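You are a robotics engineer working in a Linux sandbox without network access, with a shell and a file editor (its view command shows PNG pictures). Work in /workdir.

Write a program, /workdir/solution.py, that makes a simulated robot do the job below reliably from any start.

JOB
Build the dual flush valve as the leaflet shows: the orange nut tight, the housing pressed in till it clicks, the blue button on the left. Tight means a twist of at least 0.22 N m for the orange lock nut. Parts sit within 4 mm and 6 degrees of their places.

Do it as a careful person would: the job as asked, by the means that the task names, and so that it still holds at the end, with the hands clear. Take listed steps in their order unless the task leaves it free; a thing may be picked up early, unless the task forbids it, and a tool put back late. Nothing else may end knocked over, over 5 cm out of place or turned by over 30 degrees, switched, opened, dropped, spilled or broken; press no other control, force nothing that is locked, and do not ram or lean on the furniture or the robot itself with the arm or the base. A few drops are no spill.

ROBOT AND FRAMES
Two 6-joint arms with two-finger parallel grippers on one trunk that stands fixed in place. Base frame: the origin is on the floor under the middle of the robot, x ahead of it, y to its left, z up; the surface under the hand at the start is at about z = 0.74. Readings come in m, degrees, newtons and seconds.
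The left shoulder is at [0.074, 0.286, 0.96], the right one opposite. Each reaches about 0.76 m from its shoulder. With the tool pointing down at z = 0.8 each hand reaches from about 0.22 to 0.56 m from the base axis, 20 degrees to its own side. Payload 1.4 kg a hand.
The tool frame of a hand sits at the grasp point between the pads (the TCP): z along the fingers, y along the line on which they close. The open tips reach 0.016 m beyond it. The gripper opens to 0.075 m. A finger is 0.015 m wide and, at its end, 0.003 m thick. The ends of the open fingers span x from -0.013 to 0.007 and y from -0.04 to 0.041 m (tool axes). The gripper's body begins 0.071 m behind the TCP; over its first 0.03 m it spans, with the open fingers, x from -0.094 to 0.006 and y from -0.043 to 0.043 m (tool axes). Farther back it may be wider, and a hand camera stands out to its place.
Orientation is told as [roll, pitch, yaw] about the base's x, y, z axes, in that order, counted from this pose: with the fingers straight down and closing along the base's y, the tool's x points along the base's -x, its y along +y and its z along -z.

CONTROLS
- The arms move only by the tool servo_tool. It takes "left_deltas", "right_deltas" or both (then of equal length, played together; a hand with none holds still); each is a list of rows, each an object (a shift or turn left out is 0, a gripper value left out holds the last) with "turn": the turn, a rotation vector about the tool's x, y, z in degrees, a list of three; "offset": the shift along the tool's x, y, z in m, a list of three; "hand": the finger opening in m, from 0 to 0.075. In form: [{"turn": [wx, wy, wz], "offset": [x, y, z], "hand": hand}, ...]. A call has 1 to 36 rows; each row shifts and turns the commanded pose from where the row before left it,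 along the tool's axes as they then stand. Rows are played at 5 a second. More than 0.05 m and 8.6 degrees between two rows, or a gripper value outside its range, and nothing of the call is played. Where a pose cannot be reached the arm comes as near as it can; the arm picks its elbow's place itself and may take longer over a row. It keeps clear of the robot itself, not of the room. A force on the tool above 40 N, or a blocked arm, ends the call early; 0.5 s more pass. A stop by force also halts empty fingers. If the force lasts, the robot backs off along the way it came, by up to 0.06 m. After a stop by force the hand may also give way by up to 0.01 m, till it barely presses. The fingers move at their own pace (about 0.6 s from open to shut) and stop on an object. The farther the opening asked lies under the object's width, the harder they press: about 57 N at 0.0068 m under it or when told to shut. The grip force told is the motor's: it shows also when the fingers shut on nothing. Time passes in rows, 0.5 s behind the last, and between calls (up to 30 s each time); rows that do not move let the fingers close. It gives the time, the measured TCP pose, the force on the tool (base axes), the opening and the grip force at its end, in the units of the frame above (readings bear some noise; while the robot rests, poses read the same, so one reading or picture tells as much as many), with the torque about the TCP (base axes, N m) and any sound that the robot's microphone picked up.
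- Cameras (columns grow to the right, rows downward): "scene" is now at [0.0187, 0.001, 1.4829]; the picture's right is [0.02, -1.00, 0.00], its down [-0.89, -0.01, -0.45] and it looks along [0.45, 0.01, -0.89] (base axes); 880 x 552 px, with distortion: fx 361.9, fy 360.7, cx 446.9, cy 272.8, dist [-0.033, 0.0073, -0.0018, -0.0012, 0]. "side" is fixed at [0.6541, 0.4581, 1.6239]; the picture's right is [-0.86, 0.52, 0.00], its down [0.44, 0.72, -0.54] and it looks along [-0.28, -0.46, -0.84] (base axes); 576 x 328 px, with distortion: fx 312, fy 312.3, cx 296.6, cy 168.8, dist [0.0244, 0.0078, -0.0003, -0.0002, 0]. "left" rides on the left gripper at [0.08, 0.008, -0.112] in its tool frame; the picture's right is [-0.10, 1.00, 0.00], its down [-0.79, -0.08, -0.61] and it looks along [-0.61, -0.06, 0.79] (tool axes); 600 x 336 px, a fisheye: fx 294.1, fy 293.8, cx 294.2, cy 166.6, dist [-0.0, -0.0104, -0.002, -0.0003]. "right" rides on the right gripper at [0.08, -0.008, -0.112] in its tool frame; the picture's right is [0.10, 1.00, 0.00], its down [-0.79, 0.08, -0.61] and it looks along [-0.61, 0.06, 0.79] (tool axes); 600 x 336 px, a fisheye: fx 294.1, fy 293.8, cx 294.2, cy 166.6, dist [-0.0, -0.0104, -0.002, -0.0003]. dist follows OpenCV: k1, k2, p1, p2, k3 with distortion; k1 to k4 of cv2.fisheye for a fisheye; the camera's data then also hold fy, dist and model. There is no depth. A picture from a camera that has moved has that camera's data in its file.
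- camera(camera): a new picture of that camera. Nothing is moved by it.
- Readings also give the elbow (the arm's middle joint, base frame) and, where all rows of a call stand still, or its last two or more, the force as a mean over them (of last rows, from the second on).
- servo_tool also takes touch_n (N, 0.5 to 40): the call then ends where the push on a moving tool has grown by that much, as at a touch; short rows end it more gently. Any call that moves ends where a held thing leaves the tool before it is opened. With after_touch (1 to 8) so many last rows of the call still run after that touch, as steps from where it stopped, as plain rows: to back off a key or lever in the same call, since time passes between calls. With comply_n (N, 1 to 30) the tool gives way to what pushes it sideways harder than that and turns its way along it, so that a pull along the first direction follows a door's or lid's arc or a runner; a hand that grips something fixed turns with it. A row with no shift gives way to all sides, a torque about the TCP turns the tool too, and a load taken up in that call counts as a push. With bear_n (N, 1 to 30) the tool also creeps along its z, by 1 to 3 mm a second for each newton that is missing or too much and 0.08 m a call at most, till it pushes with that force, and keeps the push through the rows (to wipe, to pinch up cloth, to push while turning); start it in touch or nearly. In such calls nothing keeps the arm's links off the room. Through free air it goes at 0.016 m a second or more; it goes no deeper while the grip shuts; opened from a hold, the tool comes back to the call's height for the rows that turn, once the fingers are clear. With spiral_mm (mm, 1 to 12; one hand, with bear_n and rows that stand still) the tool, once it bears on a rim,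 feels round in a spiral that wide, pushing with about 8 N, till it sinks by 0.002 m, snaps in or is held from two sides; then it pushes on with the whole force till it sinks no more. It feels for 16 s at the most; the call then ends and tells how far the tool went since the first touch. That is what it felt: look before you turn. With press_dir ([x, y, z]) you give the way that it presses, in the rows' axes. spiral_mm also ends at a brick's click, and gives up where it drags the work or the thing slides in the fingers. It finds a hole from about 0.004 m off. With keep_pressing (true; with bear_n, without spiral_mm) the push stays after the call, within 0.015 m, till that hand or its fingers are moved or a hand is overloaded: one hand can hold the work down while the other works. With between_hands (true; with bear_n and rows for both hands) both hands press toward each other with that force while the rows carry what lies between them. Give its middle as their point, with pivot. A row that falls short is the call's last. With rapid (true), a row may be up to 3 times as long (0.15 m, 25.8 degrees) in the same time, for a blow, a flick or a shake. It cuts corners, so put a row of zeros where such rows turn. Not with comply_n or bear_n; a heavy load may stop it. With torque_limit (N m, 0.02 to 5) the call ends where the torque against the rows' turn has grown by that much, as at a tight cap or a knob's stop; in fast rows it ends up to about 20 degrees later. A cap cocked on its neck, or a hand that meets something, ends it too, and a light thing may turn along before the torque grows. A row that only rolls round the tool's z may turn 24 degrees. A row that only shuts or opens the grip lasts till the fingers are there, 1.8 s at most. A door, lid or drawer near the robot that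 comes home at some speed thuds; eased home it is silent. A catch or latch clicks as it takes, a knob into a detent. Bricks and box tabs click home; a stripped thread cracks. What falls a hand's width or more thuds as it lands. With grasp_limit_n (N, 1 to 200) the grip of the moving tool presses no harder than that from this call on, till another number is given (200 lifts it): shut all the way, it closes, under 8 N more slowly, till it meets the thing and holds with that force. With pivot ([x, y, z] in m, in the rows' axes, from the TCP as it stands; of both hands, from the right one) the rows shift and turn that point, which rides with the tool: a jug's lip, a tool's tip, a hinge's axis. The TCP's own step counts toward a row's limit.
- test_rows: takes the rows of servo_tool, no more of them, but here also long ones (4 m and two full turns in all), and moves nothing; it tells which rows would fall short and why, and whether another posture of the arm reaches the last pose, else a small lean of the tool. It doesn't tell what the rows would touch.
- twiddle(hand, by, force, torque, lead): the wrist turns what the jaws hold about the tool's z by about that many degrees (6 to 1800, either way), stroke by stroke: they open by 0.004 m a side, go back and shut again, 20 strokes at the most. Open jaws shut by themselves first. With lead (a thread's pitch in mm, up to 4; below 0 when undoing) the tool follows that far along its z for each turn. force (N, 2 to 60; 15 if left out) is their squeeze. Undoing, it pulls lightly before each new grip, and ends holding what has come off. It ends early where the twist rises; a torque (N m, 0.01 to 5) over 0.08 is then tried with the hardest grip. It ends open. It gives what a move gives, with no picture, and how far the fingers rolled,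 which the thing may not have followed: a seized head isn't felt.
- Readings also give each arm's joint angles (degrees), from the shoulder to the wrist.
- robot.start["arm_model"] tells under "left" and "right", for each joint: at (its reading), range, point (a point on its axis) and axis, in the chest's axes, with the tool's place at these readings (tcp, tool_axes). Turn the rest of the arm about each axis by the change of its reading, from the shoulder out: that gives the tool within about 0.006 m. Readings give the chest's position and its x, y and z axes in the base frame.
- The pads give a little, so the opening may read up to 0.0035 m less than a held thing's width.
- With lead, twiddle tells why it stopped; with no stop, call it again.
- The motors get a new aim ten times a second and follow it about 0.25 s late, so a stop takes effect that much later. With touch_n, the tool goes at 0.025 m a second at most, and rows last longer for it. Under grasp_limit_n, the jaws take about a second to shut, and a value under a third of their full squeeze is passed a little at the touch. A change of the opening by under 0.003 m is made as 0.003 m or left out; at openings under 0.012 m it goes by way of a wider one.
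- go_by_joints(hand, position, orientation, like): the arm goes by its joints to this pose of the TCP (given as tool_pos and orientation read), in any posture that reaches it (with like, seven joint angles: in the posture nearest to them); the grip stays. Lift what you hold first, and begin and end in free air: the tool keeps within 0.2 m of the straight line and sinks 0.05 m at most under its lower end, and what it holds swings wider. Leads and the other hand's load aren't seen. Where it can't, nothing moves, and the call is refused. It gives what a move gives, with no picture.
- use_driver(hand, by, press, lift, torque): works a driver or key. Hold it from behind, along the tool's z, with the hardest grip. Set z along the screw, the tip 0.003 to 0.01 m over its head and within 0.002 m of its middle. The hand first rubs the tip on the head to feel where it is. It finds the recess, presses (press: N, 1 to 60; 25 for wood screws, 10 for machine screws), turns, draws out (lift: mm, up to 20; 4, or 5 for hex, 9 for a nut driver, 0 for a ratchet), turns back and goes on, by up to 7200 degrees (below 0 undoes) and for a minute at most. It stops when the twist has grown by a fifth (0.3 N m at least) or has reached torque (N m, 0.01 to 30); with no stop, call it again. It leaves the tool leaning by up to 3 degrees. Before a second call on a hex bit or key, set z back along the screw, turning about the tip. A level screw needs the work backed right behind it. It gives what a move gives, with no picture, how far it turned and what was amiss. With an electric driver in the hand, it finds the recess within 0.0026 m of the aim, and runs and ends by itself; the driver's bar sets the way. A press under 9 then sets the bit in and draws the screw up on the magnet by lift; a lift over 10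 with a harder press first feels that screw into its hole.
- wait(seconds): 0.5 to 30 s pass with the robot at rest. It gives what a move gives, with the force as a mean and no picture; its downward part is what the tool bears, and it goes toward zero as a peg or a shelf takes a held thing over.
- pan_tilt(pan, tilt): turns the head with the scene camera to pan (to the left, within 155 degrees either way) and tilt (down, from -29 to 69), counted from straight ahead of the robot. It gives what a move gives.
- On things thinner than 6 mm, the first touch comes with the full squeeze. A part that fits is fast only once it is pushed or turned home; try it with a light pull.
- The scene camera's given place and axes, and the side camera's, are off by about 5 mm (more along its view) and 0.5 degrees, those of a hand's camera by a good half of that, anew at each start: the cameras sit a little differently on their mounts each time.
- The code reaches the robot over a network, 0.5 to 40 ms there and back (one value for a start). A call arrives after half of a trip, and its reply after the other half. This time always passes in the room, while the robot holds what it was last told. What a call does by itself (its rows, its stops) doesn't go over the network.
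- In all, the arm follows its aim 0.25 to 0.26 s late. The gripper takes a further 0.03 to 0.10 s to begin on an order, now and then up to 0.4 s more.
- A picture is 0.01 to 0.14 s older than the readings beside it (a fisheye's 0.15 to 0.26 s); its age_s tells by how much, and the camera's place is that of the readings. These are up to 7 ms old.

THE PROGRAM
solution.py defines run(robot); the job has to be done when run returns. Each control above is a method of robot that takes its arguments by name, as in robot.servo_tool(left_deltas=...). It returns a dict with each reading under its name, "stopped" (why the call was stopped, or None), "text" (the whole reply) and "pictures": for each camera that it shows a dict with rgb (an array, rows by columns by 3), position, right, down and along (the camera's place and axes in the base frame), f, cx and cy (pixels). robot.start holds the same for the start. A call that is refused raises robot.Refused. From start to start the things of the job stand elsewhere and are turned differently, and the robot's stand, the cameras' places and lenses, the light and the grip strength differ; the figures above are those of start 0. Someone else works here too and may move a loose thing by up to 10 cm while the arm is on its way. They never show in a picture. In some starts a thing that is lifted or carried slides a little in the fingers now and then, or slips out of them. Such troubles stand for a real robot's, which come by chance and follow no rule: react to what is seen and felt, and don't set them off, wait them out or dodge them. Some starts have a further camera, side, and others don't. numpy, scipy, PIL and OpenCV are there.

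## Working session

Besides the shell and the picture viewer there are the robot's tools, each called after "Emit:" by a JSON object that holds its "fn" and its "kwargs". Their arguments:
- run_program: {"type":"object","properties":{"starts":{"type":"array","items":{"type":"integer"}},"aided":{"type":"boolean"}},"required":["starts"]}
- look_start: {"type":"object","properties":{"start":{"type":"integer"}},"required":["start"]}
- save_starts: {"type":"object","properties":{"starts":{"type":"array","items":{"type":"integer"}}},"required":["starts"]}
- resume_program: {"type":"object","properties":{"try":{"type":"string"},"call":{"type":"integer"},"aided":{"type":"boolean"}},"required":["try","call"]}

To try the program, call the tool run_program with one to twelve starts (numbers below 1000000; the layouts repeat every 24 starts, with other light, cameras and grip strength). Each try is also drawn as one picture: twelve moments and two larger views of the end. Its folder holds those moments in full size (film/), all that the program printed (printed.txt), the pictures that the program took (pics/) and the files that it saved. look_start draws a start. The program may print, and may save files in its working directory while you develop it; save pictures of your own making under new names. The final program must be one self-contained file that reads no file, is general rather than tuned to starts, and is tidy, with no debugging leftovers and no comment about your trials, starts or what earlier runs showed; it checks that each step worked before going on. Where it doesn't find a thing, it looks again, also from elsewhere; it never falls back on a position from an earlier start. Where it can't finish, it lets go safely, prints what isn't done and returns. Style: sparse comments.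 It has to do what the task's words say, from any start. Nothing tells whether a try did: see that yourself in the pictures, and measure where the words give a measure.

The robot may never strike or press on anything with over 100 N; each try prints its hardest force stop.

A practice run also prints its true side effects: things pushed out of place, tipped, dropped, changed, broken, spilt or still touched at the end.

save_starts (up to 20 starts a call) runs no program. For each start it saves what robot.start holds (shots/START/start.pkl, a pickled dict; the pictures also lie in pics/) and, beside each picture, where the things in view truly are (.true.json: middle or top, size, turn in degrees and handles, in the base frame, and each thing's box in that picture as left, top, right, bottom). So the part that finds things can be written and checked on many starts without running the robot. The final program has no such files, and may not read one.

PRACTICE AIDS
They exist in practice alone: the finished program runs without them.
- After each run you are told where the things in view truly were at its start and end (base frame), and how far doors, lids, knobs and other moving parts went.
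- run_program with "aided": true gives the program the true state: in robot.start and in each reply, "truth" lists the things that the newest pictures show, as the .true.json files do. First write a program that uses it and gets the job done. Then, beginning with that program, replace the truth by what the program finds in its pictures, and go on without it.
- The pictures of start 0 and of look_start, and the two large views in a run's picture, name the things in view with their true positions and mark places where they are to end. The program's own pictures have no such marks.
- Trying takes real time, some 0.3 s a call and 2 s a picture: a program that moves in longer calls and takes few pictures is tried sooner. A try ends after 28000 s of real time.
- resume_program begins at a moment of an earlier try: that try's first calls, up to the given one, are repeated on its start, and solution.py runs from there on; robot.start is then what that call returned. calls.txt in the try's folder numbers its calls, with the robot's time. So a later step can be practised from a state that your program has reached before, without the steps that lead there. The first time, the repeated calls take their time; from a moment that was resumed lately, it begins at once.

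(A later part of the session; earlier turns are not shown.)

View /workdir/view/m0.png

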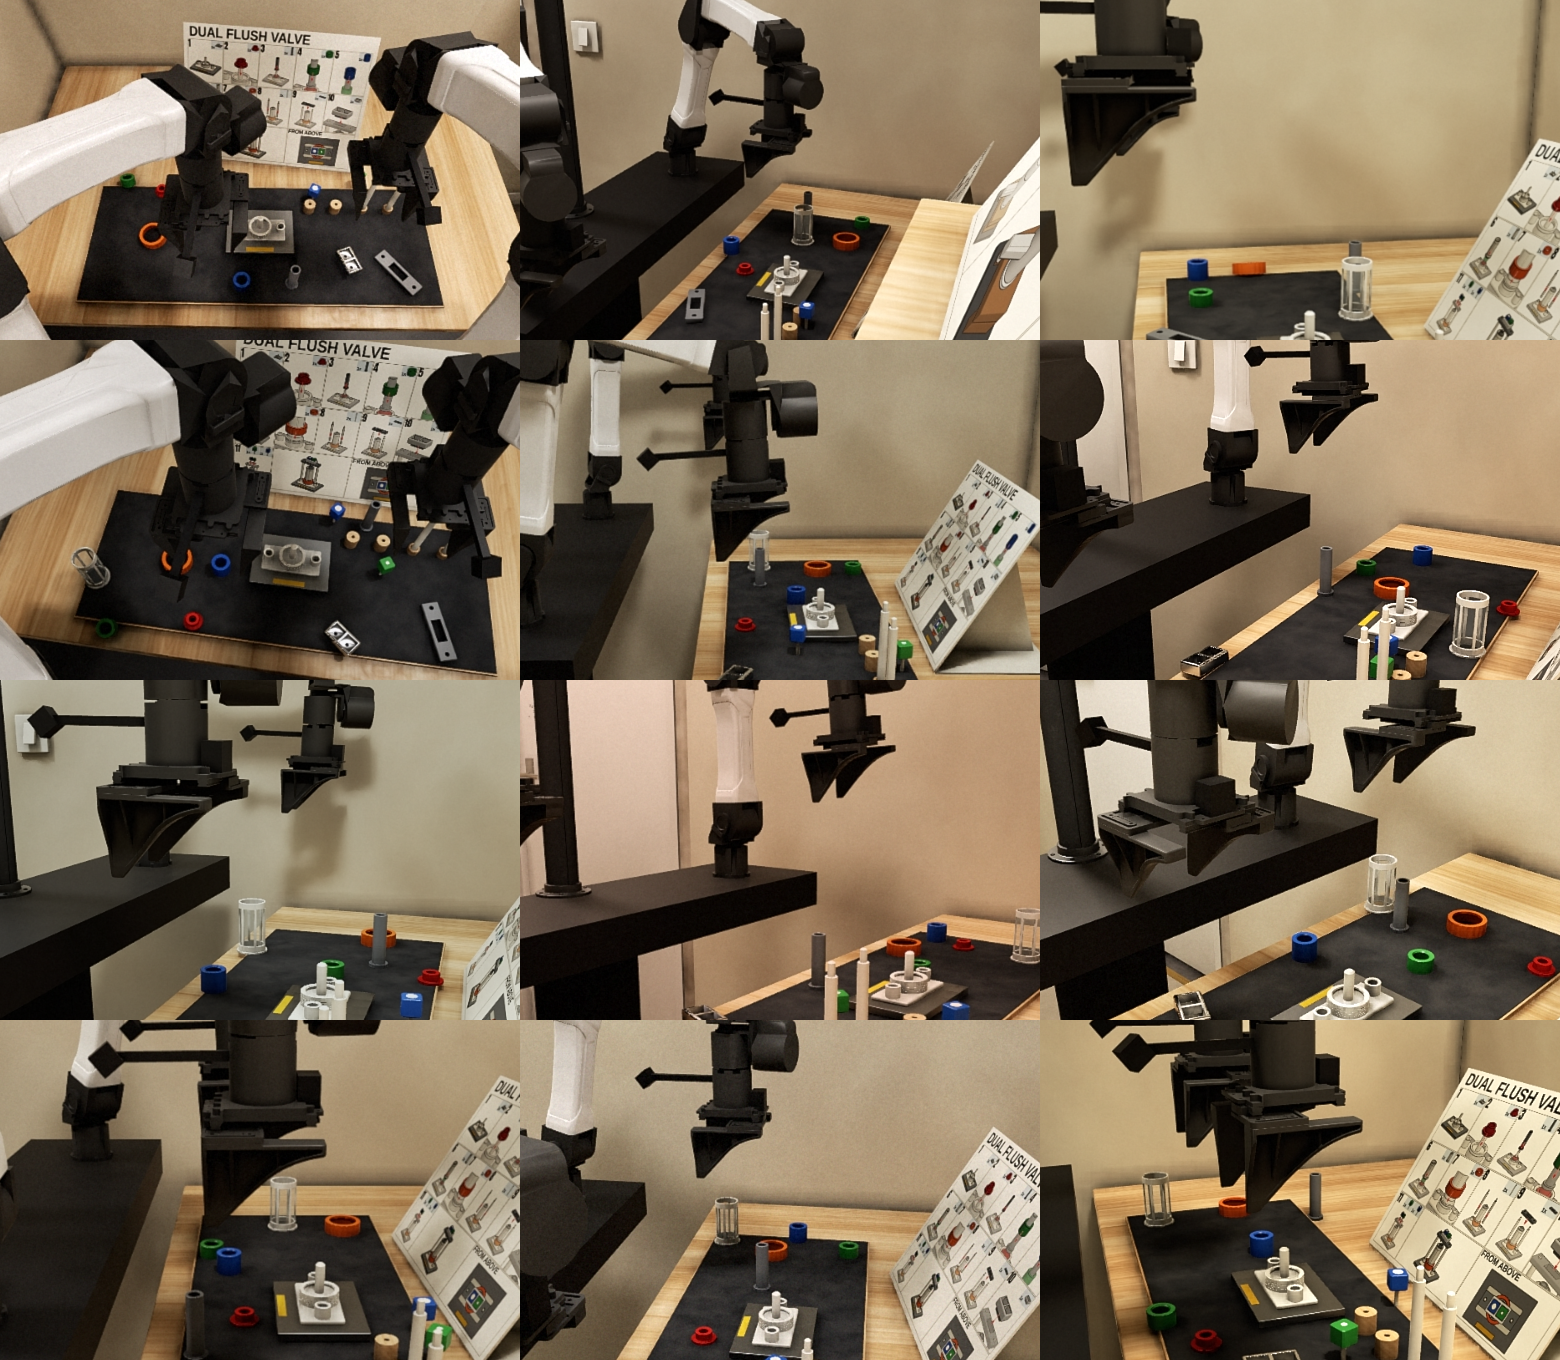

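```bash
cd /workdir; python3 -c "
import pickle,numpy as np
np.set_printoptions(precision=3,suppress=True,linewidth=200)
for s in range(24):
    d=pickle.load(open(f'shots/{s}/start.pkl','rb'))
    print(s,'L',d['left_tool_pos'],d['left_orientation'],'R',d['right_tool_pos'],d['right_orientation'],d.get('head pan, tilt'),d['chest position'])
    for c,p in d['pictures'].items():
        if c in('scene','side'): print('    ',c,p['position'],p['along'],p['f'],p['rgb'].shape,p['model'])
        else: print('    ',c,p['f'],p['cx'],p['cy'],p['rgb'].shape,p['model'])
" | head -130
```

```text
0 L [0.2629, 0.0631, 0.9726] [-0.7, 0.1, -0.8] R [0.3313, -0.213, 0.9702] [0.6, 0.1, 0.5] [0.9, 63.0] [0.0, 0.0001, 0.9599]
     scene [0.019 0.001 1.483] [ 0.453  0.007 -0.891] 361.9 (552, 880, 3) radial
     right 294.1 294.2 166.6 (336, 600, 3) fisheye
     left 294.1 294.2 166.6 (336, 600, 3) fisheye
     side [0.654 0.458 1.624] [-0.277 -0.459 -0.844] 312.0 (328, 576, 3) radial
1 L [0.3142, 0.1062, 0.9709] [-0.7, 0.1, -0.9] R [0.2368, -0.4941, 0.968] [0.0, 0.3, -0.6] None [0.0001, -0.0001, 0.9601]
     scene [ 0.801 -1.172  1.42 ] [-0.312  0.852 -0.42 ] 727.5 (552, 880, 3) radial
     right 294.1 294.2 166.6 (336, 600, 3) fisheye
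     left 294.1 294.2 166.6 (336, 600, 3) fisheye
     side [ 0.032 -0.286  1.841] [ 0.314  0.304 -0.899] 444.9 (328, 576, 3) radial
2 L [0.2745, 0.4409, 0.9676] [0.2, 0.8, 0.5] R [0.2808, -0.1782, 1.0286] [0.7, 0.2, 0.5] None [-0.0002, 0.0, 0.96]
     scene [ 0.346 -0.815  1.114] [ 0.153  0.954 -0.256] 727.5 (552, 880, 3) radial
     right 294.1 294.2 166.6 (336, 600, 3) fisheye
     left 294.1 294.2 166.6 (336, 600, 3) fisheye
     side [ 0.853 -0.228  1.659] [-0.463  0.224 -0.858] 314.8 (328, 576, 3) radial
3 L [0.2544, 0.0946, 1.0187] [-0.6, 0.2, -0.6] R [0.3435, -0.1967, 0.9699] [-0.7, -0.3, 0.6] [8.2, 65.1] [-0.0002, 0.0002, 0.96]
     scene [0.015 0.009 1.481] [ 0.417  0.06  -0.907] 417.3 (552, 880, 3) radial
     right 294.1 294.2 166.6 (336, 600, 3) fisheye
     left 294.1 294.2 166.6 (336, 600, 3) fisheye
     side [ 0.782 -0.436  1.483] [-0.53   0.424 -0.734] 354.8 (328, 576, 3) radial
4 L [0.2998, 0.4024, 1.0076] [0.5, 0.7, 0.6] R [0.3446, -0.2951, 0.9697] [0.7, 0.2, 0.2] None [0.0, 0.0001, 0.96]
     scene [ 0.378 -1.252  1.245] [ 0.026  0.945 -0.325] 727.5 (552, 880, 3) radial
     right 294.1 294.2 166.6 (336, 600, 3) fisheye
     left 294.1 294.2 166.6 (336, 600, 3) fisheye
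     side [0.11  0.178 1.772] [ 0.373 -0.278 -0.885] 394.3 (328, 576, 3) radial
5 L [0.2765, 0.1864, 1.0072] [-0.2, 0.0, -0.4] R [0.2939, -0.407, 0.9669] [-0.4, 1.2, -0.7] None [-0.0001, -0.0002, 0.9601]
     scene [ 0.778 -0.803  1.184] [-0.442  0.827 -0.348] 727.5 (552, 880, 3) radial
     right 294.1 294.2 166.6 (336, 600, 3) fisheye
     left 294.1 294.2 166.6 (336, 600, 3) fisheye
     side [0.255 0.626 1.661] [ 0.189 -0.507 -0.841] 300.7 (328, 576, 3) radial
6 L [0.2924, 0.4084, 0.9677] [0.2, 1.2, 0.6] R [0.3113, -0.2415, 0.97] [0.5, 0.1, 0.4] None [0.0, -0.0001, 0.9601]
     scene [ 0.618 -0.835  1.072] [-0.305  0.919 -0.248] 682.7 (552, 880, 3) radial
     right 294.1 294.2 166.6 (336, 600, 3) fisheye
     left 294.1 294.2 166.6 (336, 600, 3) fisheye
     side [0.198 0.108 1.809] [ 0.234 -0.107 -0.966] 345.0 (328, 576, 3) radial
7 L [0.2871, 0.2731, 1.0222] [0.3, 0.0, -0.2] R [0.3031, -0.3863, 0.9687] [0.0, 0.9, -0.6] None [0.0, 0.0002, 0.9599]
     scene [ 0.915 -0.723  1.068] [-0.59   0.775 -0.224] 727.5 (552, 880, 3) radial
     right 294.1 294.2 166.6 (336, 600, 3) fisheye
     left 294.1 294.2 166.6 (336, 600, 3) fisheye
     side [ 0.336 -0.487  1.669] [ 0.106  0.55  -0.828] 322.7 (328, 576, 3) radial
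8 L [0.3227, 0.2286, 1.0025] [0.1, -0.1, -0.3] R [0.317, -0.0986, 0.9704] [-0.1, 0.1, 1.0] None [0.0001, -0.0001, 0.96]
     scene [ 0.87  -0.465  1.244] [-0.637  0.62  -0.459] 709.9 (552, 880, 3) radial
     right 294.1 294.2 166.6 (336, 600, 3) fisheye
     left 294.1 294.2 166.6 (336, 600, 3) fisheye
     side [-0.007  0.013  1.726] [ 0.443  0.034 -0.896] 444.9 (328, 576, 3) radial
9 L [0.2699, 0.0353, 0.9721] [0.0, -0.6, -0.8] R [0.2882, -0.2687, 0.9696] [0.6, 0.1, 0.1] None [0.0001, 0.0, 0.9599]
     scene [ 0.313 -0.903  1.166] [ 0.01   0.92  -0.392] 727.5 (552, 880, 3) radial
     right 294.1 294.2 166.6 (336, 600, 3) fisheye
     left 294.1 294.2 166.6 (336, 600, 3) fisheye
     side [0.074 0.059 1.769] [ 0.296 -0.098 -0.95 ] 353.4 (328, 576, 3) radial
10 L [0.3336, 0.2124, 0.9697] [0.4, 0.0, -0.4] R [0.2786, -0.4379, 0.9671] [-0.2, 0.4, -0.6] None [0.0, 0.0, 0.96]
     scene [ 0.574 -0.833  1.268] [-0.128  0.902 -0.412] 727.5 (552, 880, 3) radial
     right 294.1 294.2 166.6 (336, 600, 3) fisheye
     left 294.1 294.2 166.6 (336, 600, 3) fisheye
     side [0.205 0.146 1.839] [ 0.206 -0.119 -0.971] 402.0 (328, 576, 3) radial
11 L [0.3052, 0.1361, 0.9703] [0.0, -0.3, -0.7] R [0.3132, -0.1086, 0.9706] [0.5, 0.3, 0.8] None [0.0001, -0.0, 0.96]
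     scene [ 0.172 -0.71   1.157] [ 0.264  0.881 -0.393] 711.2 (552, 880, 3) radial
     right 294.1 294.2 166.6 (336, 600, 3) fisheye
     left 294.1 294.2 166.6 (336, 600, 3) fisheye
     side [0.867 0.195 1.592] [-0.565 -0.154 -0.81 ] 377.0 (328, 576, 3) radial
12 L [0.3111, 0.126, 0.9699] [0.3, -0.3, -0.4] R [0.2945, -0.1524, 1.0204] [0.7, 0.4, 0.6] None [-0.0, -0.0001, 0.9601]
     scene [ 0.301 -0.804  1.144] [ 0.148  0.928 -0.341] 664.0 (552, 880, 3) radial
     right 294.1 294.2 166.6 (336, 600, 3) fisheye
     left 294.1 294.2 166.6 (336, 600, 3) fisheye
     side [ 0.897 -0.417  1.462] [-0.531  0.411 -0.741] 378.9 (328, 576, 3) radial
13 L [0.2582, 0.0817, 1.023] [-0.8, 0.1, -0.5] R [0.3443, -0.1938, 0.9702] [-0.5, -0.2, 0.6] [7.5, 64.5] [-0.0002, 0.0, 0.9601]
     scene [0.016 0.008 1.481] [ 0.427  0.056 -0.902] 471.8 (552, 880, 3) radial
     right 294.1 294.2 166.6 (336, 600, 3) fisheye
     left 294.1 294.2 166.6 (336, 600, 3) fisheye
     side [ 0.858 -0.356  1.49 ] [-0.576  0.403 -0.712] 436.6 (328, 576, 3) radial
14 L [0.2974, 0.1433, 0.9698] [-0.2, 1.0, -0.7] R [0.3048, -0.1313, 0.9703] [0.5, 0.2, 0.8] [8.0, 59.7] [-0.0002, 0.0001, 0.9598]
     scene [0.022 0.01  1.487] [ 0.5    0.07  -0.863] 374.7 (552, 880, 3) radial
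     right 294.1 294.2 166.6 (336, 600, 3) fisheye
     left 294.1 294.2 166.6 (336, 600, 3) fisheye
     side [ 0.686 -0.333  1.598] [-0.406  0.396 -0.824] 299.6 (328, 576, 3) radial
15 L [0.3441, 0.1958, 0.9703] [0.4, -0.3, -0.4] R [0.317, -0.103, 0.97] [-0.1, -0.2, 0.8] None [0.0, -0.0001, 0.96]
     scene [ 0.248 -0.758  1.128] [ 0.179  0.935 -0.306] 727.5 (552, 880, 3) radial
     right 294.1 294.2 166.6 (336, 600, 3) fisheye
     left 294.1 294.2 166.6 (336, 600, 3) fisheye
     side [ 0.896 -0.694  1.742] [-0.396  0.603 -0.693] 444.9 (328, 576, 3) radial
16 L [0.3195, 0.0996, 0.9702] [0.3, -0.2, -0.6] R [0.2883, -0.1659, 1.0106] [0.7, 0.3, 0.3] None [0.0, -0.0001, 0.96]
     scene [ 0.481 -0.833  1.095] [-0.109  0.96  -0.259] 727.5 (552, 880, 3) radial
     right 294.1 294.2 166.6 (336, 600, 3) fisheye
     left 294.1 294.2 166.6 (336, 600, 3) fisheye
     side [ 0.194 -0.012  1.794] [ 0.216 -0.043 -0.976] 334.0 (328, 576, 3) radial
17 L [0.2936, 0.4098, 0.9682] [0.3, 0.9, 0.6] R [0.2923, -0.2648, 0.9918] [0.8, 0.0, 0.2] None [-0.0001, -0.0001, 0.9601]
     scene [ 0.328 -0.859  1.132] [ 0.166  0.941 -0.297] 727.5 (552, 880, 3) radial
     right 294.1 294.2 166.6 (336, 600, 3) fisheye
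     left 294.1 294.2 166.6 (336, 600, 3) fisheye
     side [ 0.87  -0.889  1.68 ] [-0.372  0.65  -0.663] 444.9 (328, 576, 3) radial
18 L [0.3445, 0.2468, 0.9703] [-0.2, -0.1, -0.2] R [0.2979, -0.4056, 0.9663] [-0.4, 0.8, -0.7] None [0.0002, -0.0, 0.9601]
     scene [ 0.808 -0.767  1.065] [-0.512  0.831 -0.218] 727.5 (552, 880, 3) radial
     right 294.1 294.2 166.6 (336, 600, 3) fisheye
     left 294.1 294.2 166.6 (336, 600, 3) fisheye
     side [0.172 0.147 1.842] [ 0.196 -0.086 -0.977] 383.0 (328, 576, 3) radial
19 L [0.2798, 0.4408, 1.0087] [0.6, 0.3, 0.6] R [0.2984, -0.1475, 0.9697] [0.4, 0.2, 0.5] None [-0.0001, -0.0001, 0.9599]
     scene [ 0.54  -0.731  1.204] [-0.145  0.904 -0.403] 704.6 (552, 880, 3) radial
     right 294.1 294.2 166.6 (336, 600, 3) fisheye
     left 294.1 294.2 166.6 (336, 600, 3) fisheye
     side [0.191 0.124 1.771] [ 0.248 -0.036 -0.968] 385.9 (328, 576, 3) radial
20 L [0.2866, 0.4205, 0.9682] [0.2, 1.1, 0.5] R [0.2282, -0.4995, 0.9681] [-0.1, 0.6, -0.7] None [-0.0001, -0.0001, 0.9599]
     scene [ 0.413 -0.939  1.226] [ 0.126  0.91  -0.396] 727.5 (552, 880, 3) radial
     right 294.1 294.2 166.6 (336, 600, 3) fisheye
     left 294.1 294.2 166.6 (336, 600, 3) fisheye
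     side [ 0.923 -1.055  1.55 ] [-0.389  0.752 -0.532] 444.9 (328, 576, 3) radial
21 L [0.3042, 0.1323, 0.9704] [-0.6, 0.2, -0.6] R [0.3043, -0.1312, 1.0082] [0.5, 0.3, 0.7] None [-0.0, -0.0001, 0.96]
     scene [ 0.253 -0.798  1.269] [ 0.169  0.86  -0.482] 727.5 (552, 880, 3) radial
     right 294.1 294.2 166.6 (336, 600, 3) fisheye
     left 294.1 294.2 166.6 (336, 600, 3) fisheye
     side [ 0.813 -0.301  1.606] [-0.47   0.295 -0.832] 415.1 (328, 576, 3) radial
22 L [0.2684, 0.052, 0.9716] [0.1, -0.6, -0.6] R [0.3594, -0.2263, 0.97] [0.1, -0.1, 0.4] None [0.0001, 0.0, 0.9599]
     scene [ 0.284 -0.952  1.064] [ 0.121  0.963 -0.24 ] 710.3 (552, 880, 3) radial
     right 294.1 294.2 166.6 (336, 600, 3) fisheye
     left 294.1 294.2 166.6 (336, 600, 3) fisheye
     side [0.815 0.273 1.589] [-0.399 -0.393 -0.828] 349.9 (328, 576, 3) radial
23 L [0.26, 0.0843, 0.9906] [0.0, -0.3, -0.6] R [0.3001, -0.1408, 0.9701] [0.6, 0.3, 0.7] [-0.7, 64.3] [0.0001, 0.0002, 0.96]
     scene [ 0.017 -0.001  1.482] [ 0.433 -0.005 -0.901] 481.0 (552, 880, 3) radial
     right 294.1 294.2 166.6 (336, 600, 3) fisheye
     left 294.1 294.2 166.6 (336, 600, 3) fisheye
     side [ 0.844 -0.378  1.499] [-0.513  0.368 -0.775] 411.0 (328, 576, 3) radial
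```

```bash
cd /workdir; python3 -c "
import cv2,numpy as np
ims=[cv2.imread(f'shots/{s}/pics/000_scene.png') for s in (1,2,4,11)]
print([i.shape for i in ims])
ims=[cv2.resize(i,(880,552)) for i in ims]
cv2.imwrite('view/a.png',np.vstack([np.hstack(ims[:2]),np.hstack(ims[2:])]))
"
```

```text
[(552, 880, 3), (552, 880, 3), (552, 880, 3), (552, 880, 3)]
```

View /workdir/view/a.png

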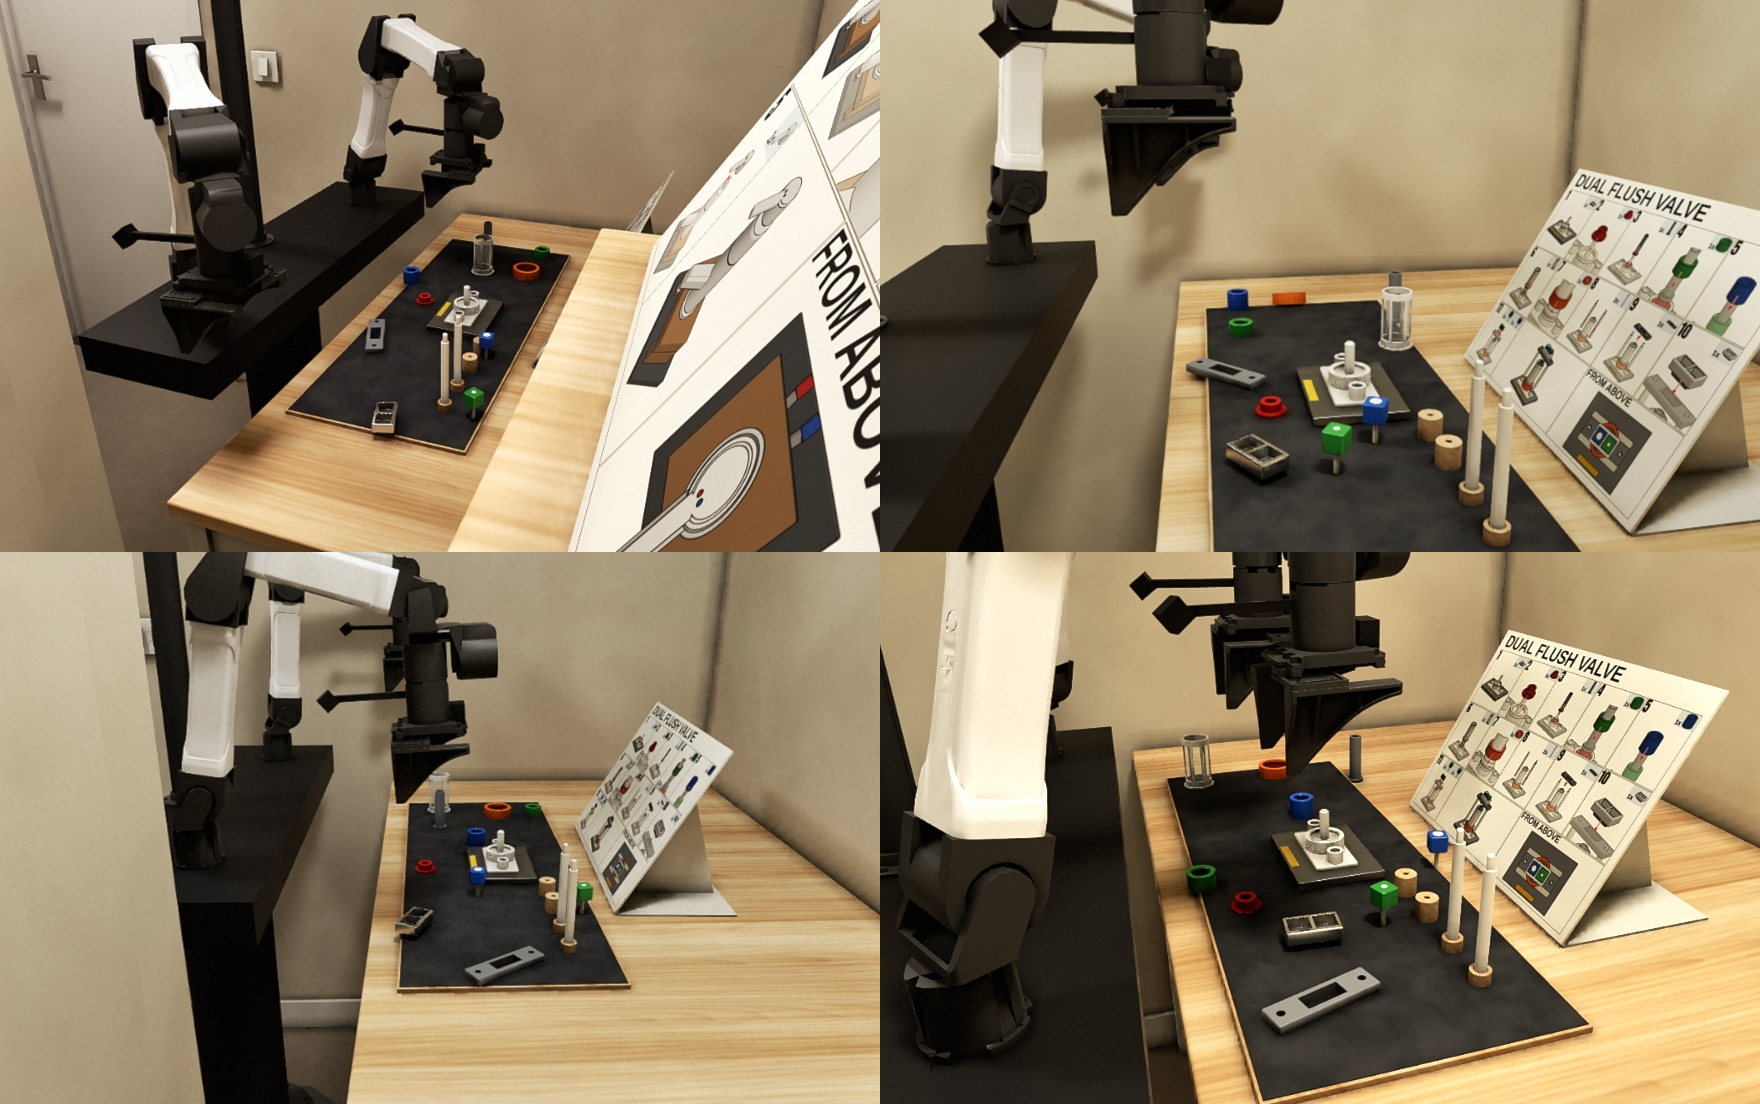

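```bash
cd /workdir; python3 -c "
import cv2,numpy as np
im=cv2.imread('shots/23/pics/000_scene.png')
cv2.imwrite('view/a.png',np.vstack([np.hstack([cv2.imread(f'shots/{s}/pics/000_scene.png') for s in (13,14)]),np.hstack([cv2.imread(f'shots/{s}/pics/000_scene.png') for s in (23,15)])]))
ims=[cv2.imread(f'shots/{s}/pics/000_{c}.png') for s in (0,1,3,8) for c in ('left','right')]
cv2.imwrite('view/b.png',np.vstack([np.hstack(ims[i*2:i*2+2]) for i in range(4)]))
"
```

```text
(no output)
```

View /workdir/view/b.png

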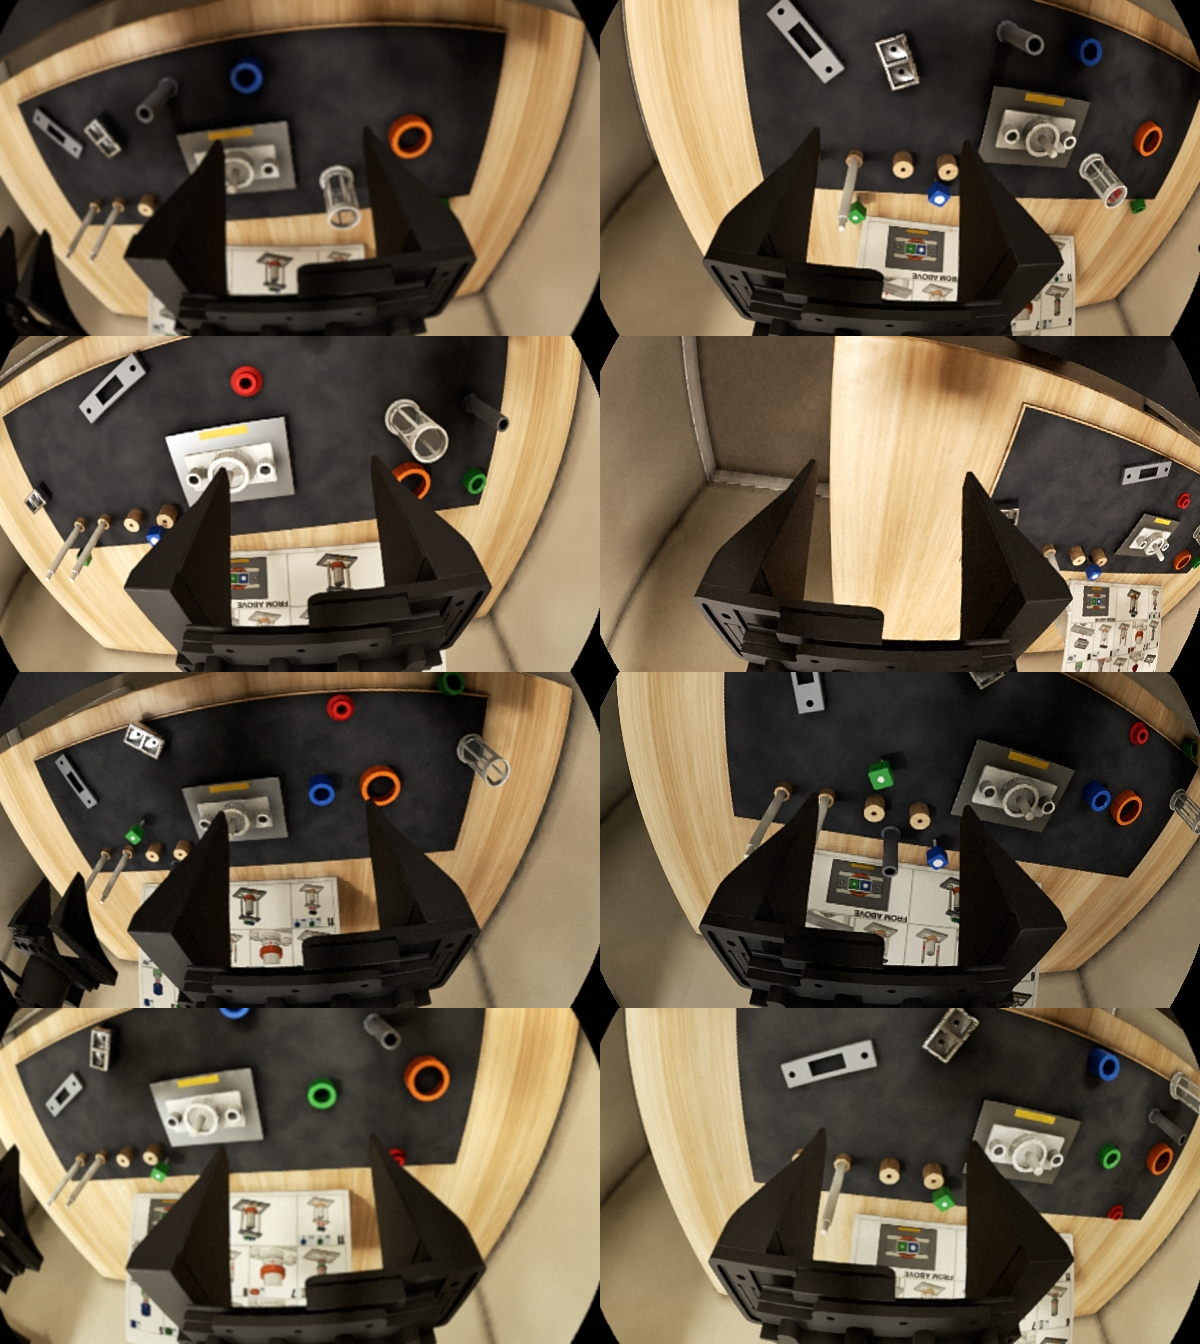

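```bash
cd /workdir; mkdir -p dev; cat > dev/base.py <<'E'
import numpy as np, cv2, pickle, time
from scipy.spatial.transform import Rotation as Rot
np.set_printoptions(precision=4,suppress=True,linewidth=200)
R0=np.diag([-1.,1.,-1.])
def ori2R(o): return Rot.from_euler('xyz',o,degrees=True).as_matrix()@R0
def R2ori(R): return Rot.from_matrix(R@R0.T).as_euler('xyz',degrees=True)
class Bot:
    def __init__(s,robot):
        s.r=robot; s.last=robot.start; s.log=[]; s.shots=[]
        s.cmd={h:s.pose(h) for h in('left','right')}
    def pose(s,h): return np.array(s.last[h+'_tool_pos']),ori2R(s.last[h+'_orientation'])
    def rows(s,p0,R0_,p,R,step=0.03,ang=8.):
        rv=Rot.from_matrix(R0_.T@R).as_rotvec()
        n=int(max(1,np.ceil(np.linalg.norm(p-p0)/step),np.ceil(np.degrees(np.linalg.norm(rv))/ang)))
        out=[];Rk=R0_
        for i in range(n):
            out.append({'offset':[float(v) for v in Rk.T@(p-p0)/n],'turn':[float(v) for v in np.degrees(rv/n)]})
            Rk=Rk@Rot.from_rotvec(rv/n).as_matrix()
        return out
    def call(s,h,rows,**k):
        r=s.r.servo_tool(**{h+'_deltas':rows},**k); s.last=r
        s.log.append((h,rows,k,{a:b for a,b in r.items() if a!='pictures'}))
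        return r
    def go(s,h,p,o,frm='cmd',hand=None,step=0.03,**k):
        p=np.array(p,float);R=ori2R(o) if np.ndim(o)==1 else o
        p0,Ra=s.cmd[h] if frm=='cmd' else s.pose(h)
        rows=s.rows(p0,Ra,p,R,step)
        if hand is not None: rows[0]['hand']=hand
        r=s.call(h,rows,**k); s.cmd[h]=(p,R)
        q,Q=s.pose(h)
        print(h,'go',p,R2ori(R).round(1),'err mm',((q-p)*1e3).round(1),np.degrees(Rot.from_matrix(Q@R.T).as_rotvec()).round(1),'F',r[h+'_contact_force'],r['stopped'],list(r.get('pictures',{})),r['clock'])
        return r
    def shot(s,c,tag=''):
        r=s.r.camera(camera=c)
        s.shots.append({'cam':c,'tag':tag,'pic':r['pictures'][c],'read':{a:b for a,b in s.last.items() if a!='pictures'},'r':{a:b for a,b in r.items() if a!='pictures'}})
        return r
    def save(s): pickle.dump({'log':s.log,'shots':s.shots,'start':s.r.start},open('data.pkl','wb'))
E
cat dev/base.py > solution.py; cat >> solution.py <<'E'
def run(robot):
    b=Bot(robot)
    print(robot.start.keys())
    r=b.go('left',[0.30,0.35,0.98],[0,0,0]); print(r['text']); print(r.keys())
    r=b.go('right',[0.30,-0.35,0.98],[0,0,0])
    b.call('right',[{}]); print(b.pose('right'))
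    b.call('right',[{}]); print(b.pose('right'))
    r=b.shot('scene'); print(r['text']); print(r.keys())
    b.go('right',[0.42,-0.1,1.0],[0,-20,0])
    for z,x in((1.03,0.60),(0.96,0.575),(0.90,0.55)):
        for y in ((-0.18,-0.04,0.08) if z!=0.96 else (0.08,-0.04,-0.18)):
            b.go('right',[x+0.12*(y+0.05),y,z],[0,-25,-7])
            b.shot('right','leaf')
    b.go('right',[0.45,-0.02,0.98],[0,0,0])
    b.shot('right','out')
    for p,o in (([0.45,-0.02,0.88],[0,0,0]),([0.43,-0.02,0.84],[0,0,0]),([0.41,-0.02,0.84],[0,0,40]),([0.41,0.0,0.84],[0,0,80]),([0.41,-0.02,0.84],[0,0,0]),([0.41,-0.04,0.84],[0,0,-60])):
        b.go('right',p,o); b.shot('right','out')
    b.go('right',[0.40,-0.02,0.95],[0,0,0])
    b.save()
E
```

```text
(no output)
```

Emit:
{"fn": "run_program", "kwargs": {"starts": [0], "aided": true}}

```text
start 0: the program ran to its end; ended at 33 s after 39 calls; force stops 0; side effects: none; picture: runs/003_start0/film.png
truly, at the start (base frame, m): red valve seal middle [0.522, 0.217, 0.756], turned -24.0 degrees; overflow tube middle [0.288, -0.088, 0.789], turned -33.0 degrees; green valve float middle [0.549, 0.305, 0.756], turned -117.0 degrees; blue valve float middle [0.285, 0.018, 0.764], turned -11.0 degrees; float cage middle [0.465, 0.117, 0.79], turned 109.0 degrees; bridge leg middle [0.475, -0.26, 0.817], turned -90.0 degrees; bridge leg middle [0.475, -0.32, 0.817], turned -90.0 degrees; valve bridge middle [0.315, -0.318, 0.754], turned 38.0 degrees; blue push button middle [0.504, -0.145, 0.773], turned -117.0 degrees; green push button middle [0.554, -0.257, 0.764], turned 40.0 degrees; orange lock nut middle [0.395, 0.221, 0.758], turned 107.0 degrees; button housing middle [0.336, -0.212, 0.761],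 turned 22.0 degrees; flush valve outlet middle [0.41, -0.02, 0.784], turned -90.0 degrees; black work board middle [0.39, -0.02, 0.757], turned -90.0 degrees; valve leaflet middle [0.71, -0.051, 0.873], turned -97.0 degrees
truly, at the end (base frame, m): red valve seal middle [0.523, 0.228, 0.756], turned -23.0 degrees; overflow tube middle [0.292, -0.079, 0.789], turned -33.0 degrees; green valve float middle [0.55, 0.314, 0.756], turned -127.0 degrees; blue valve float middle [0.288, 0.027, 0.764], turned -11.0 degrees; float cage middle [0.467, 0.128, 0.79], turned 109.0 degrees; bridge leg middle [0.481, -0.248, 0.817], turned -101.0 degrees; bridge leg middle [0.482, -0.301, 0.817], turned -99.0 degrees; valve bridge middle [0.322, -0.309, 0.754], turned 39.0 degrees; blue push button middle [0.5, -0.151, 0.76], turned -120.0 degrees; green push button middle [0.554, -0.257, 0.764], turned 40.0 degrees; orange lock nut middle [0.396, 0.231, 0.758], turned 107.0 degrees; button housing middle [0.342, -0.202, 0.761], turned 22.0 degrees; flush valve outlet middle [0.413, -0.01, 0.784], turned -89.0 degrees; black work board middle [0.394, -0.01, 0.757], turned -89.0 degrees; valve leaflet middle [0.71, -0.051, 0.873], turned -97.0 degrees
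.0017,  0.0017, -1.    ]]))
(array([ 0.3048, -0.3516,  0.9785]), array([[-0.9999,  0.0105, -0.0017],
       [ 0.0105,  0.9999,  0.0018],
       [ 0.0017,  0.0017, -1.    ]]))
taken
dict_keys(['stopped', 'text', 'taken', 'truth', 'pictures'])
right go [ 0.42 -0.1   1.  ] [  0. -20.   0.] err mm [-3.7 -1.1  3.9] [0.7 0.2 1.2] F [-7.0, -4.2, -3.7] None [] 8.0
right go [ 0.5844 -0.18    1.03  ] [  0. -25.  -7.] err mm [-30.2  31.9   5.5] [ 2.5 -5.6  1.6] F [-4.3, -1.3, -2.0] None [] 9.5
right go [ 0.6012 -0.04    1.03  ] [  0. -25.  -7.] err mm [ -43.5 -101.8   -9.4] [ 2.1 -4.5  2.2] F [0.0, -0.7, -1.9] None [] 10.3
right go [0.6156 0.08   1.03  ] [  0. -25.  -7.] err mm [ -65.6 -217.2  -23. ] [ 1.2 -1.5  2.7] F [3.2, 0.2, -4.6] None [] 11.0
right go [0.5906 0.08   0.96  ] [  0. -25.  -7.] err mm [ -91.9 -222.7  -19.8] [-0.5  4.2  2.7] F [9.4, 2.9, 1.2] None [] 12.1
right go [ 0.5762 -0.04    0.96  ] [  0. -25.  -7.] err mm [ -81.7 -223.2  -18.9] [-0.3  2.5  0.7] F [9.3, 1.2, 2.8] None [] 13.6
right go [ 0.5594 -0.18    0.96  ] [  0. -25.  -7.] err mm [ -80.1 -224.2  -17.7] [-0.   1.9  0.4] F [-4.8, 0.8, -2.2] None [] 15.2
right go [ 0.5344 -0.18    0.9   ] [  0. -25.  -7.] err mm [ -82.1 -219.9  -22.3] [0.8 4.  1.7] F [8.8, -1.6, -1.4] None [] 16.3
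right go [ 0.5512 -0.04    0.9   ] [  0. -25.  -7.] err mm [ -93.9 -299.4   -7.3] [-12.7   3.4  -3.9] F [-4.7, -16.8, 1.4] None [] 17.8
right go [0.5656 0.08   0.9   ] [  0. -25.  -7.] err mm [ -93.7 -314.7    5.3] [-16.    2.3  -3.4] F [-8.7, -19.7, 4.6] None [] 19.3
right go [ 0.45 -0.02  0.98] [0. 0. 0.] err mm [ -78.5 -227.3  -20.5] [-0.6  1.2  0.9] F [0.4, -0.4, -3.0] None [] 21.1
right go [ 0.45 -0.02  0.88] [0. 0. 0.] err mm [ -85.5 -227.7   -1.4] [-0.3  0.9  1.8] F [-0.2, 1.0, 2.8] None [] 22.4
right go [ 0.43 -0.02  0.84] [0. 0. 0.] err mm [ -85.7 -229.5   -2.9] [-0.3  1.3  1.9] F [0.1, -0.9, 1.9] None [] 23.3
right go [ 0.41 -0.02  0.84] [ 0.  0. 40.] err mm [ -85.5 -229.3  -11.3] [-0.5  1.9 -0.3] F [6.2, 1.1, -1.3] None [] 24.8
right go [0.41 0.   0.84] [ 0.  0. 80.] err mm [ -84.9 -230.1  -11.1] [-0.6  1.6 -0.2] F [5.7, 2.0, -1.0] None [] 26.4
right go [ 0.41 -0.02  0.84] [0. 0. 0.] err mm [ -84.8 -229.    -7.3] [-0.1  0.2  4.6] F [-5.3, -0.5, -0.6] None [] 29.1
right go [ 0.41 -0.04  0.84] [  0.   0. -60.] err mm [ -83.6 -229.1  -12. ] [-0.   2.1  4.5] F [6.2, 1.3, -1.2] None [] 31.2
right go [ 0.4  -0.02  0.95] [0. 0. 0.] err mm [ -80.6 -229.6  -17.7] [-0.2  1.4 -0.2] F [2.1, -0.8, -3.4] None [] 33.3
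```

```bash
cd /workdir; ls runs runs/003_start0 runs/003_start0/*/ | head -70; cut -c1-600 runs/003_start0/printed.txt | head -40; head -20 runs/003_start0/calls.txt | cut -c1-200; python3 -c "
import pickle
d=pickle.load(open('runs/003_start0/data.pkl','rb'))
for h,rows,k,r in d['log']:
    print(len(rows),[l for l in r['text'].split('\n') if not l.startswith(('left_','right_','chest','head'))], r['right_joint angles'])
"
```

```text
runs:
003_start0

runs/003_start0:
calls.txt
data.pkl
film
film.png
pics
printed.txt
solution.py

runs/003_start0/film/:
00_0s.png
01_5s.png
02_5s.png
03_5s.png
04_11s.png
05_11s.png
06_16s.png
07_16s.png
08_22s.png
09_29s.png
10_29s.png
11_33s.png

runs/003_start0/pics/:
000_left.json
000_left.png
000_right.json
000_right.png
000_scene.json
000_scene.png
000_side.json
000_side.png
006_scene.json
006_scene.png
009_right.json
009_right.png
011_right.json
011_right.png
014_right.json
014_right.png
016_right.json
016_right.png
018_right.json
018_right.png
020_right.json
020_right.png
023_right.json
023_right.png
025_right.json
025_right.png
027_right.json
027_right.png
029_right.json
029_right.png
032_right.json
032_right.png
034_right.json
034_right.png
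036_right.json
036_right.png
038_right.json
038_right.png
041_right.json
041_right.png
043_right.json
043_right.png
dict_keys(['stopped', 'text', 'clock', 'left_tool_pos', 'left_orientation', 'left_contact_force', 'left_wrist_torque', 'left_grip_width', 'left_grasp_force', 'left_joint angles', 'left_elbow', 'right_tool_pos', 'right_orientation', 'right_contact_force', 'right_wrist_torque', 'right_grip_width', 'right_grasp_force', 'right_joint angles', 'right_elbow', 'chest position', 'chest axes', 'head pan, tilt', 'truth', 'pictures', 'arm_model'])
left go [0.3  0.35 0.98] [0. 0. 0.] err mm [ 1.7 -0.3  2.7] [ 0.  -0.3  1.5] F [-6.7, -0.6, -3.3] None [] 2.6
clock: 2.6
left_tool_pos: [0.3017, 0.3497, 0.9827]
left_orientation: [0.0, -0.3, 1.5]
left_contact_force: [-6.7, -0.6, -3.3]
left_wrist_torque: [-0.08, -0.05, 0.08]
left_grip_width: 0.0751
left_grasp_force: 0.0
left_joint angles: [-10.1, 3.6, 0.0, 100.2, 75.9, 90.0, -8.6]
left_elbow: [0.0958, 0.306, 1.223]
right_tool_pos: [0.3313, -0.2131, 0.9702]
right_orientation: [0.6, 0.1, 0.4]
right_contact_force: [0.3, 0.4, 0.9]
right_wrist_torque: [-0.01, 0.0, -0.03]
right_grip_width: 0.0751
right_grasp_force: 0.0
right_joint angles: [15.2, 12.0, 0.0, 93.5, 74.4, 89.4, 14.7]
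right_elbow: [0.132, -0.28, 1.2181]
left joints allow a turn about the tool's z of: [110.0, -130.0]
chest position: [0.0, 0.0001, 0.9599]
chest axes: [[1.0, 0.0, 0.0], [0.0, 1.0, 0.0], [0.0, 0.0, 1.0]]
head pan, tilt: [0.9, 63.0]
dict_keys(['stopped', 'text', 'clock', 'left_tool_pos', 'left_orientation', 'left_contact_force', 'left_wrist_torque', 'left_grip_width', 'left_grasp_force', 'left_joint angles', 'left_elbow', 'right_tool_pos', 'right_orientation', 'right_contact_force', 'right_wrist_torque', 'right_grip_width', 'right_grasp_force', 'right_joint angles', 'right_elbow', "left joints allow a turn about the tool's z of", 'chest position', 'chest axes', 'head pan, tilt', 'truth', 'pictures'])
right go [ 0.3  -0.35  0.98] [0. 0. 0.] err mm [ 5.5 -0.6 -1.5] [ 0.1 -0.  -1.6] F [5.8, -0.7, 2.0] None [] 4.1
(array([ 0.3049, -0.3516,  0.9785]), array([[-0.9999,  0.0105, -0.0017],
       [ 0.0105,  0.9999,  0.0018],
       [ 0.0017,  0.0017, -1.    ]]))
(array([ 0.3048, -0.3516,  0.9785]), array([[-0.9999,  0.0105, -0.0017],
       [ 0.0105,  0.9999,  0.0018],
       [ 0.0017,  0.0017, -1.    ]]))
taken
dict_keys(['stopped', 'text', 'taken', 'truth', 'pictures'])
right go [ 0.42 -0.1   1.  ] [  0. -20.   0.] err mm [-3.7 -1.1  3.9] [0.7 0.2 1.2] F [-7.0, -4.2, -3.7] None [] 8.0
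right go [ 0.5844 -0.18    1.03  ] [  0. -25.  -7.] err mm [-30.2  31.9   5.5] [ 2.5 -5.6  1.6] F [-4.3, -1.3, -2.0] None [] 9.5
right go [ 0.6012 -0.04    1.03  ] [  0. -25.  -7.] err mm [ -43.5 -101.8   -9.4] [ 2.1 -4.5  2.2] F [0.0, -0.7, -1.9] None [] 10.3
right go [0.6156 0.08   1.03  ] [  0. -25.  -7.] err mm [ -65.6 -217.2  -23. ] [ 1.2 -1.5  2.7] F [3.2, 0.2, -4.6] None [] 11.0
right go [0.5906 0.08   0.96  ] [  0. -25.  -7.] err mm [ -91.9 -222.7  -19.8] [-0.5  4.2  2.7] F [9.4, 2.9, 1.2] None [] 12.1
right go [ 0.5762 -0.04    0.96  ] [  0. -25.  -7.] err mm [ -81.7 -223.2  -18.9] [-0.3  2.5  0.7] F [9.3, 1.2, 2.8] None [] 13.6
right go [ 0.5594 -0.18    0.96  ] [  0. -25.  -7.] err mm [ -80.1 -224.2  -17.7] [-0.   1.9  0.4] F [-4.8, 0.8, -2.2] None [] 15.2
1 2.6 s servo_tool
2 4.1 s servo_tool
3 4.8 s servo_tool
4 5.5 s servo_tool
5 5.5 s camera
6 8.0 s servo_tool
7 9.5 s servo_tool
8 9.5 s camera
9 10.3 s servo_tool
10 10.3 s camera
11 11.0 s servo_tool
12 11.0 s camera
13 12.1 s servo_tool
14 12.1 s camera
15 13.6 s servo_tool
16 13.6 s camera
17 15.2 s servo_tool
18 15.2 s camera
19 16.3 s servo_tool
20 16.3 s camera
10 ['clock: 2.6', "left joints allow a turn about the tool's z of: [110.0, -130.0]"] [15.2, 12.0, 0.0, 93.5, 74.4, 89.4, 14.7]
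5 ['clock: 4.1', "right joints allow a turn about the tool's z of: [130.0, -110.0]"] [-10.2, 4.8, 0.0, 99.9, 75.3, 89.9, -8.6]
1 ['clock: 4.8', "right joints allow a turn about the tool's z of: [130.0, -110.0]"] [-10.2, 4.7, 0.0, 100.1, 75.3, 89.9, -9.6]
1 ['clock: 5.5', "right joints allow a turn about the tool's z of: [130.0, -110.0]"] [-10.2, 4.7, 0.0, 100.1, 75.3, 89.9, -9.6]
10 ['clock: 8.0', "right joints allow a turn about the tool's z of: [90.0, -150.0]"] [29.9, 22.9, 0.0, 71.2, 68.2, 98.8, 27.4]
7 ['clock: 9.5', 'right hand out of reach, approached as far as the arm can: row 5 (row 5: joint 4 at its end (1 is at the shoulder); short by 0.004 m and 0.0 degrees)', "right joints allow a turn about the tool's z of: [90.0, -10.0]"] [18.2, 51.4, 0.0, 18.4, 81.1, 99.1, 22.0]
5 ['clock: 10.3', 'right hand out of reach, approached as far as the arm can: row 1 (row 1: joint 4 at its end (1 is at the shoulder); short by 0.019 m and 0.0 degrees)', "right joints allow a turn about the tool's z of: [90.0, -10.0]"] [18.8, 54.6, 0.0, 15.5, 81.9, 99.2, 21.9]
5 ['clock: 11.0', 'right hand out of reach, approached as far as the arm can: row 1 (row 1: joint 4 at its end (1 is at the shoulder); short by 0.019 m and 0.0 degrees)', "right joints allow a turn about the tool's z of: [90.0, -10.0]"] [19.5, 56.9, 0.0, 13.6, 84.7, 99.2, 22.2]
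3 ['clock: 12.1', "right joints allow a turn about the tool's z of: [90.0, -140.0]"] [21.0, 35.9, 0.0, 66.1, 59.3, 99.5, 23.5]
5 ['clock: 13.6', "right joints allow a turn about the tool's z of: [110.0, -130.0]"] [5.7, 25.7, 0.0, 82.0, 50.3, 95.1, 10.9]
5 ['clock: 15.2', "right joints allow a turn about the tool's z of: [130.0, -110.0]"] [-14.3, 23.9, 0.0, 84.5, 48.6, 87.2, -7.2]
3 ['clock: 16.3', "right joints allow a turn about the tool's z of: [130.0, -110.0]"] [-14.9, 23.1, 0.0, 100.3, 36.1, 86.3, -8.7]
5 ['clock: 17.8', "right joints allow a turn about the tool's z of: [110.0, -130.0]"] [0.5, 20.5, 0.0, 101.7, 36.2, 106.3, 5.4]
5 ['clock: 19.3', "right joints allow a turn about the tool's z of: [90.0, -150.0]"] [16.7, 27.0, 0.0, 89.7, 46.4, 114.7, 19.8]
6 ['clock: 21.1', "right joints allow a turn about the tool's z of: [110.0, -130.0]"] [8.8, 20.6, 0.0, 85.0, 75.7, 90.4, 7.9]
4 ['clock: 22.4', "right joints allow a turn about the tool's z of: [110.0, -130.0]"] [8.8, 22.1, 0.0, 101.6, 57.1, 90.1, 7.0]
2 ['clock: 23.3', "right joints allow a turn about the tool's z of: [110.0, -130.0]"] [9.1, 22.3, 0.0, 111.9, 47.1, 90.1, 7.2]
5 ['clock: 24.8', "right joints allow a turn about the tool's z of: [150.0, -90.0]"] [14.8, 19.5, 0.0, 118.4, 44.1, 90.1, -24.9]
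5 ['clock: 26.4', "right joints allow a turn about the tool's z of: [190.0, -50.0]"] [22.5, 16.7, 0.0, 122.0, 43.0, 89.9, -57.3]
11 ['clock: 29.1', "right joints allow a turn about the tool's z of: [110.0, -130.0]"] [10.0, 18.4, 0.0, 118.4, 43.4, 90.1, 5.4]
8 ['clock: 31.2', "right joints allow a turn about the tool's z of: [60.0, -190.0]"] [-0.9, 16.4, 0.0, 122.7, 43.0, 90.2, 54.5]
8 ['clock: 33.3', "right joints allow a turn about the tool's z of: [110.0, -130.0]"] [9.4, 10.1, 0.0, 104.8, 66.6, 90.0, 9.6]
```

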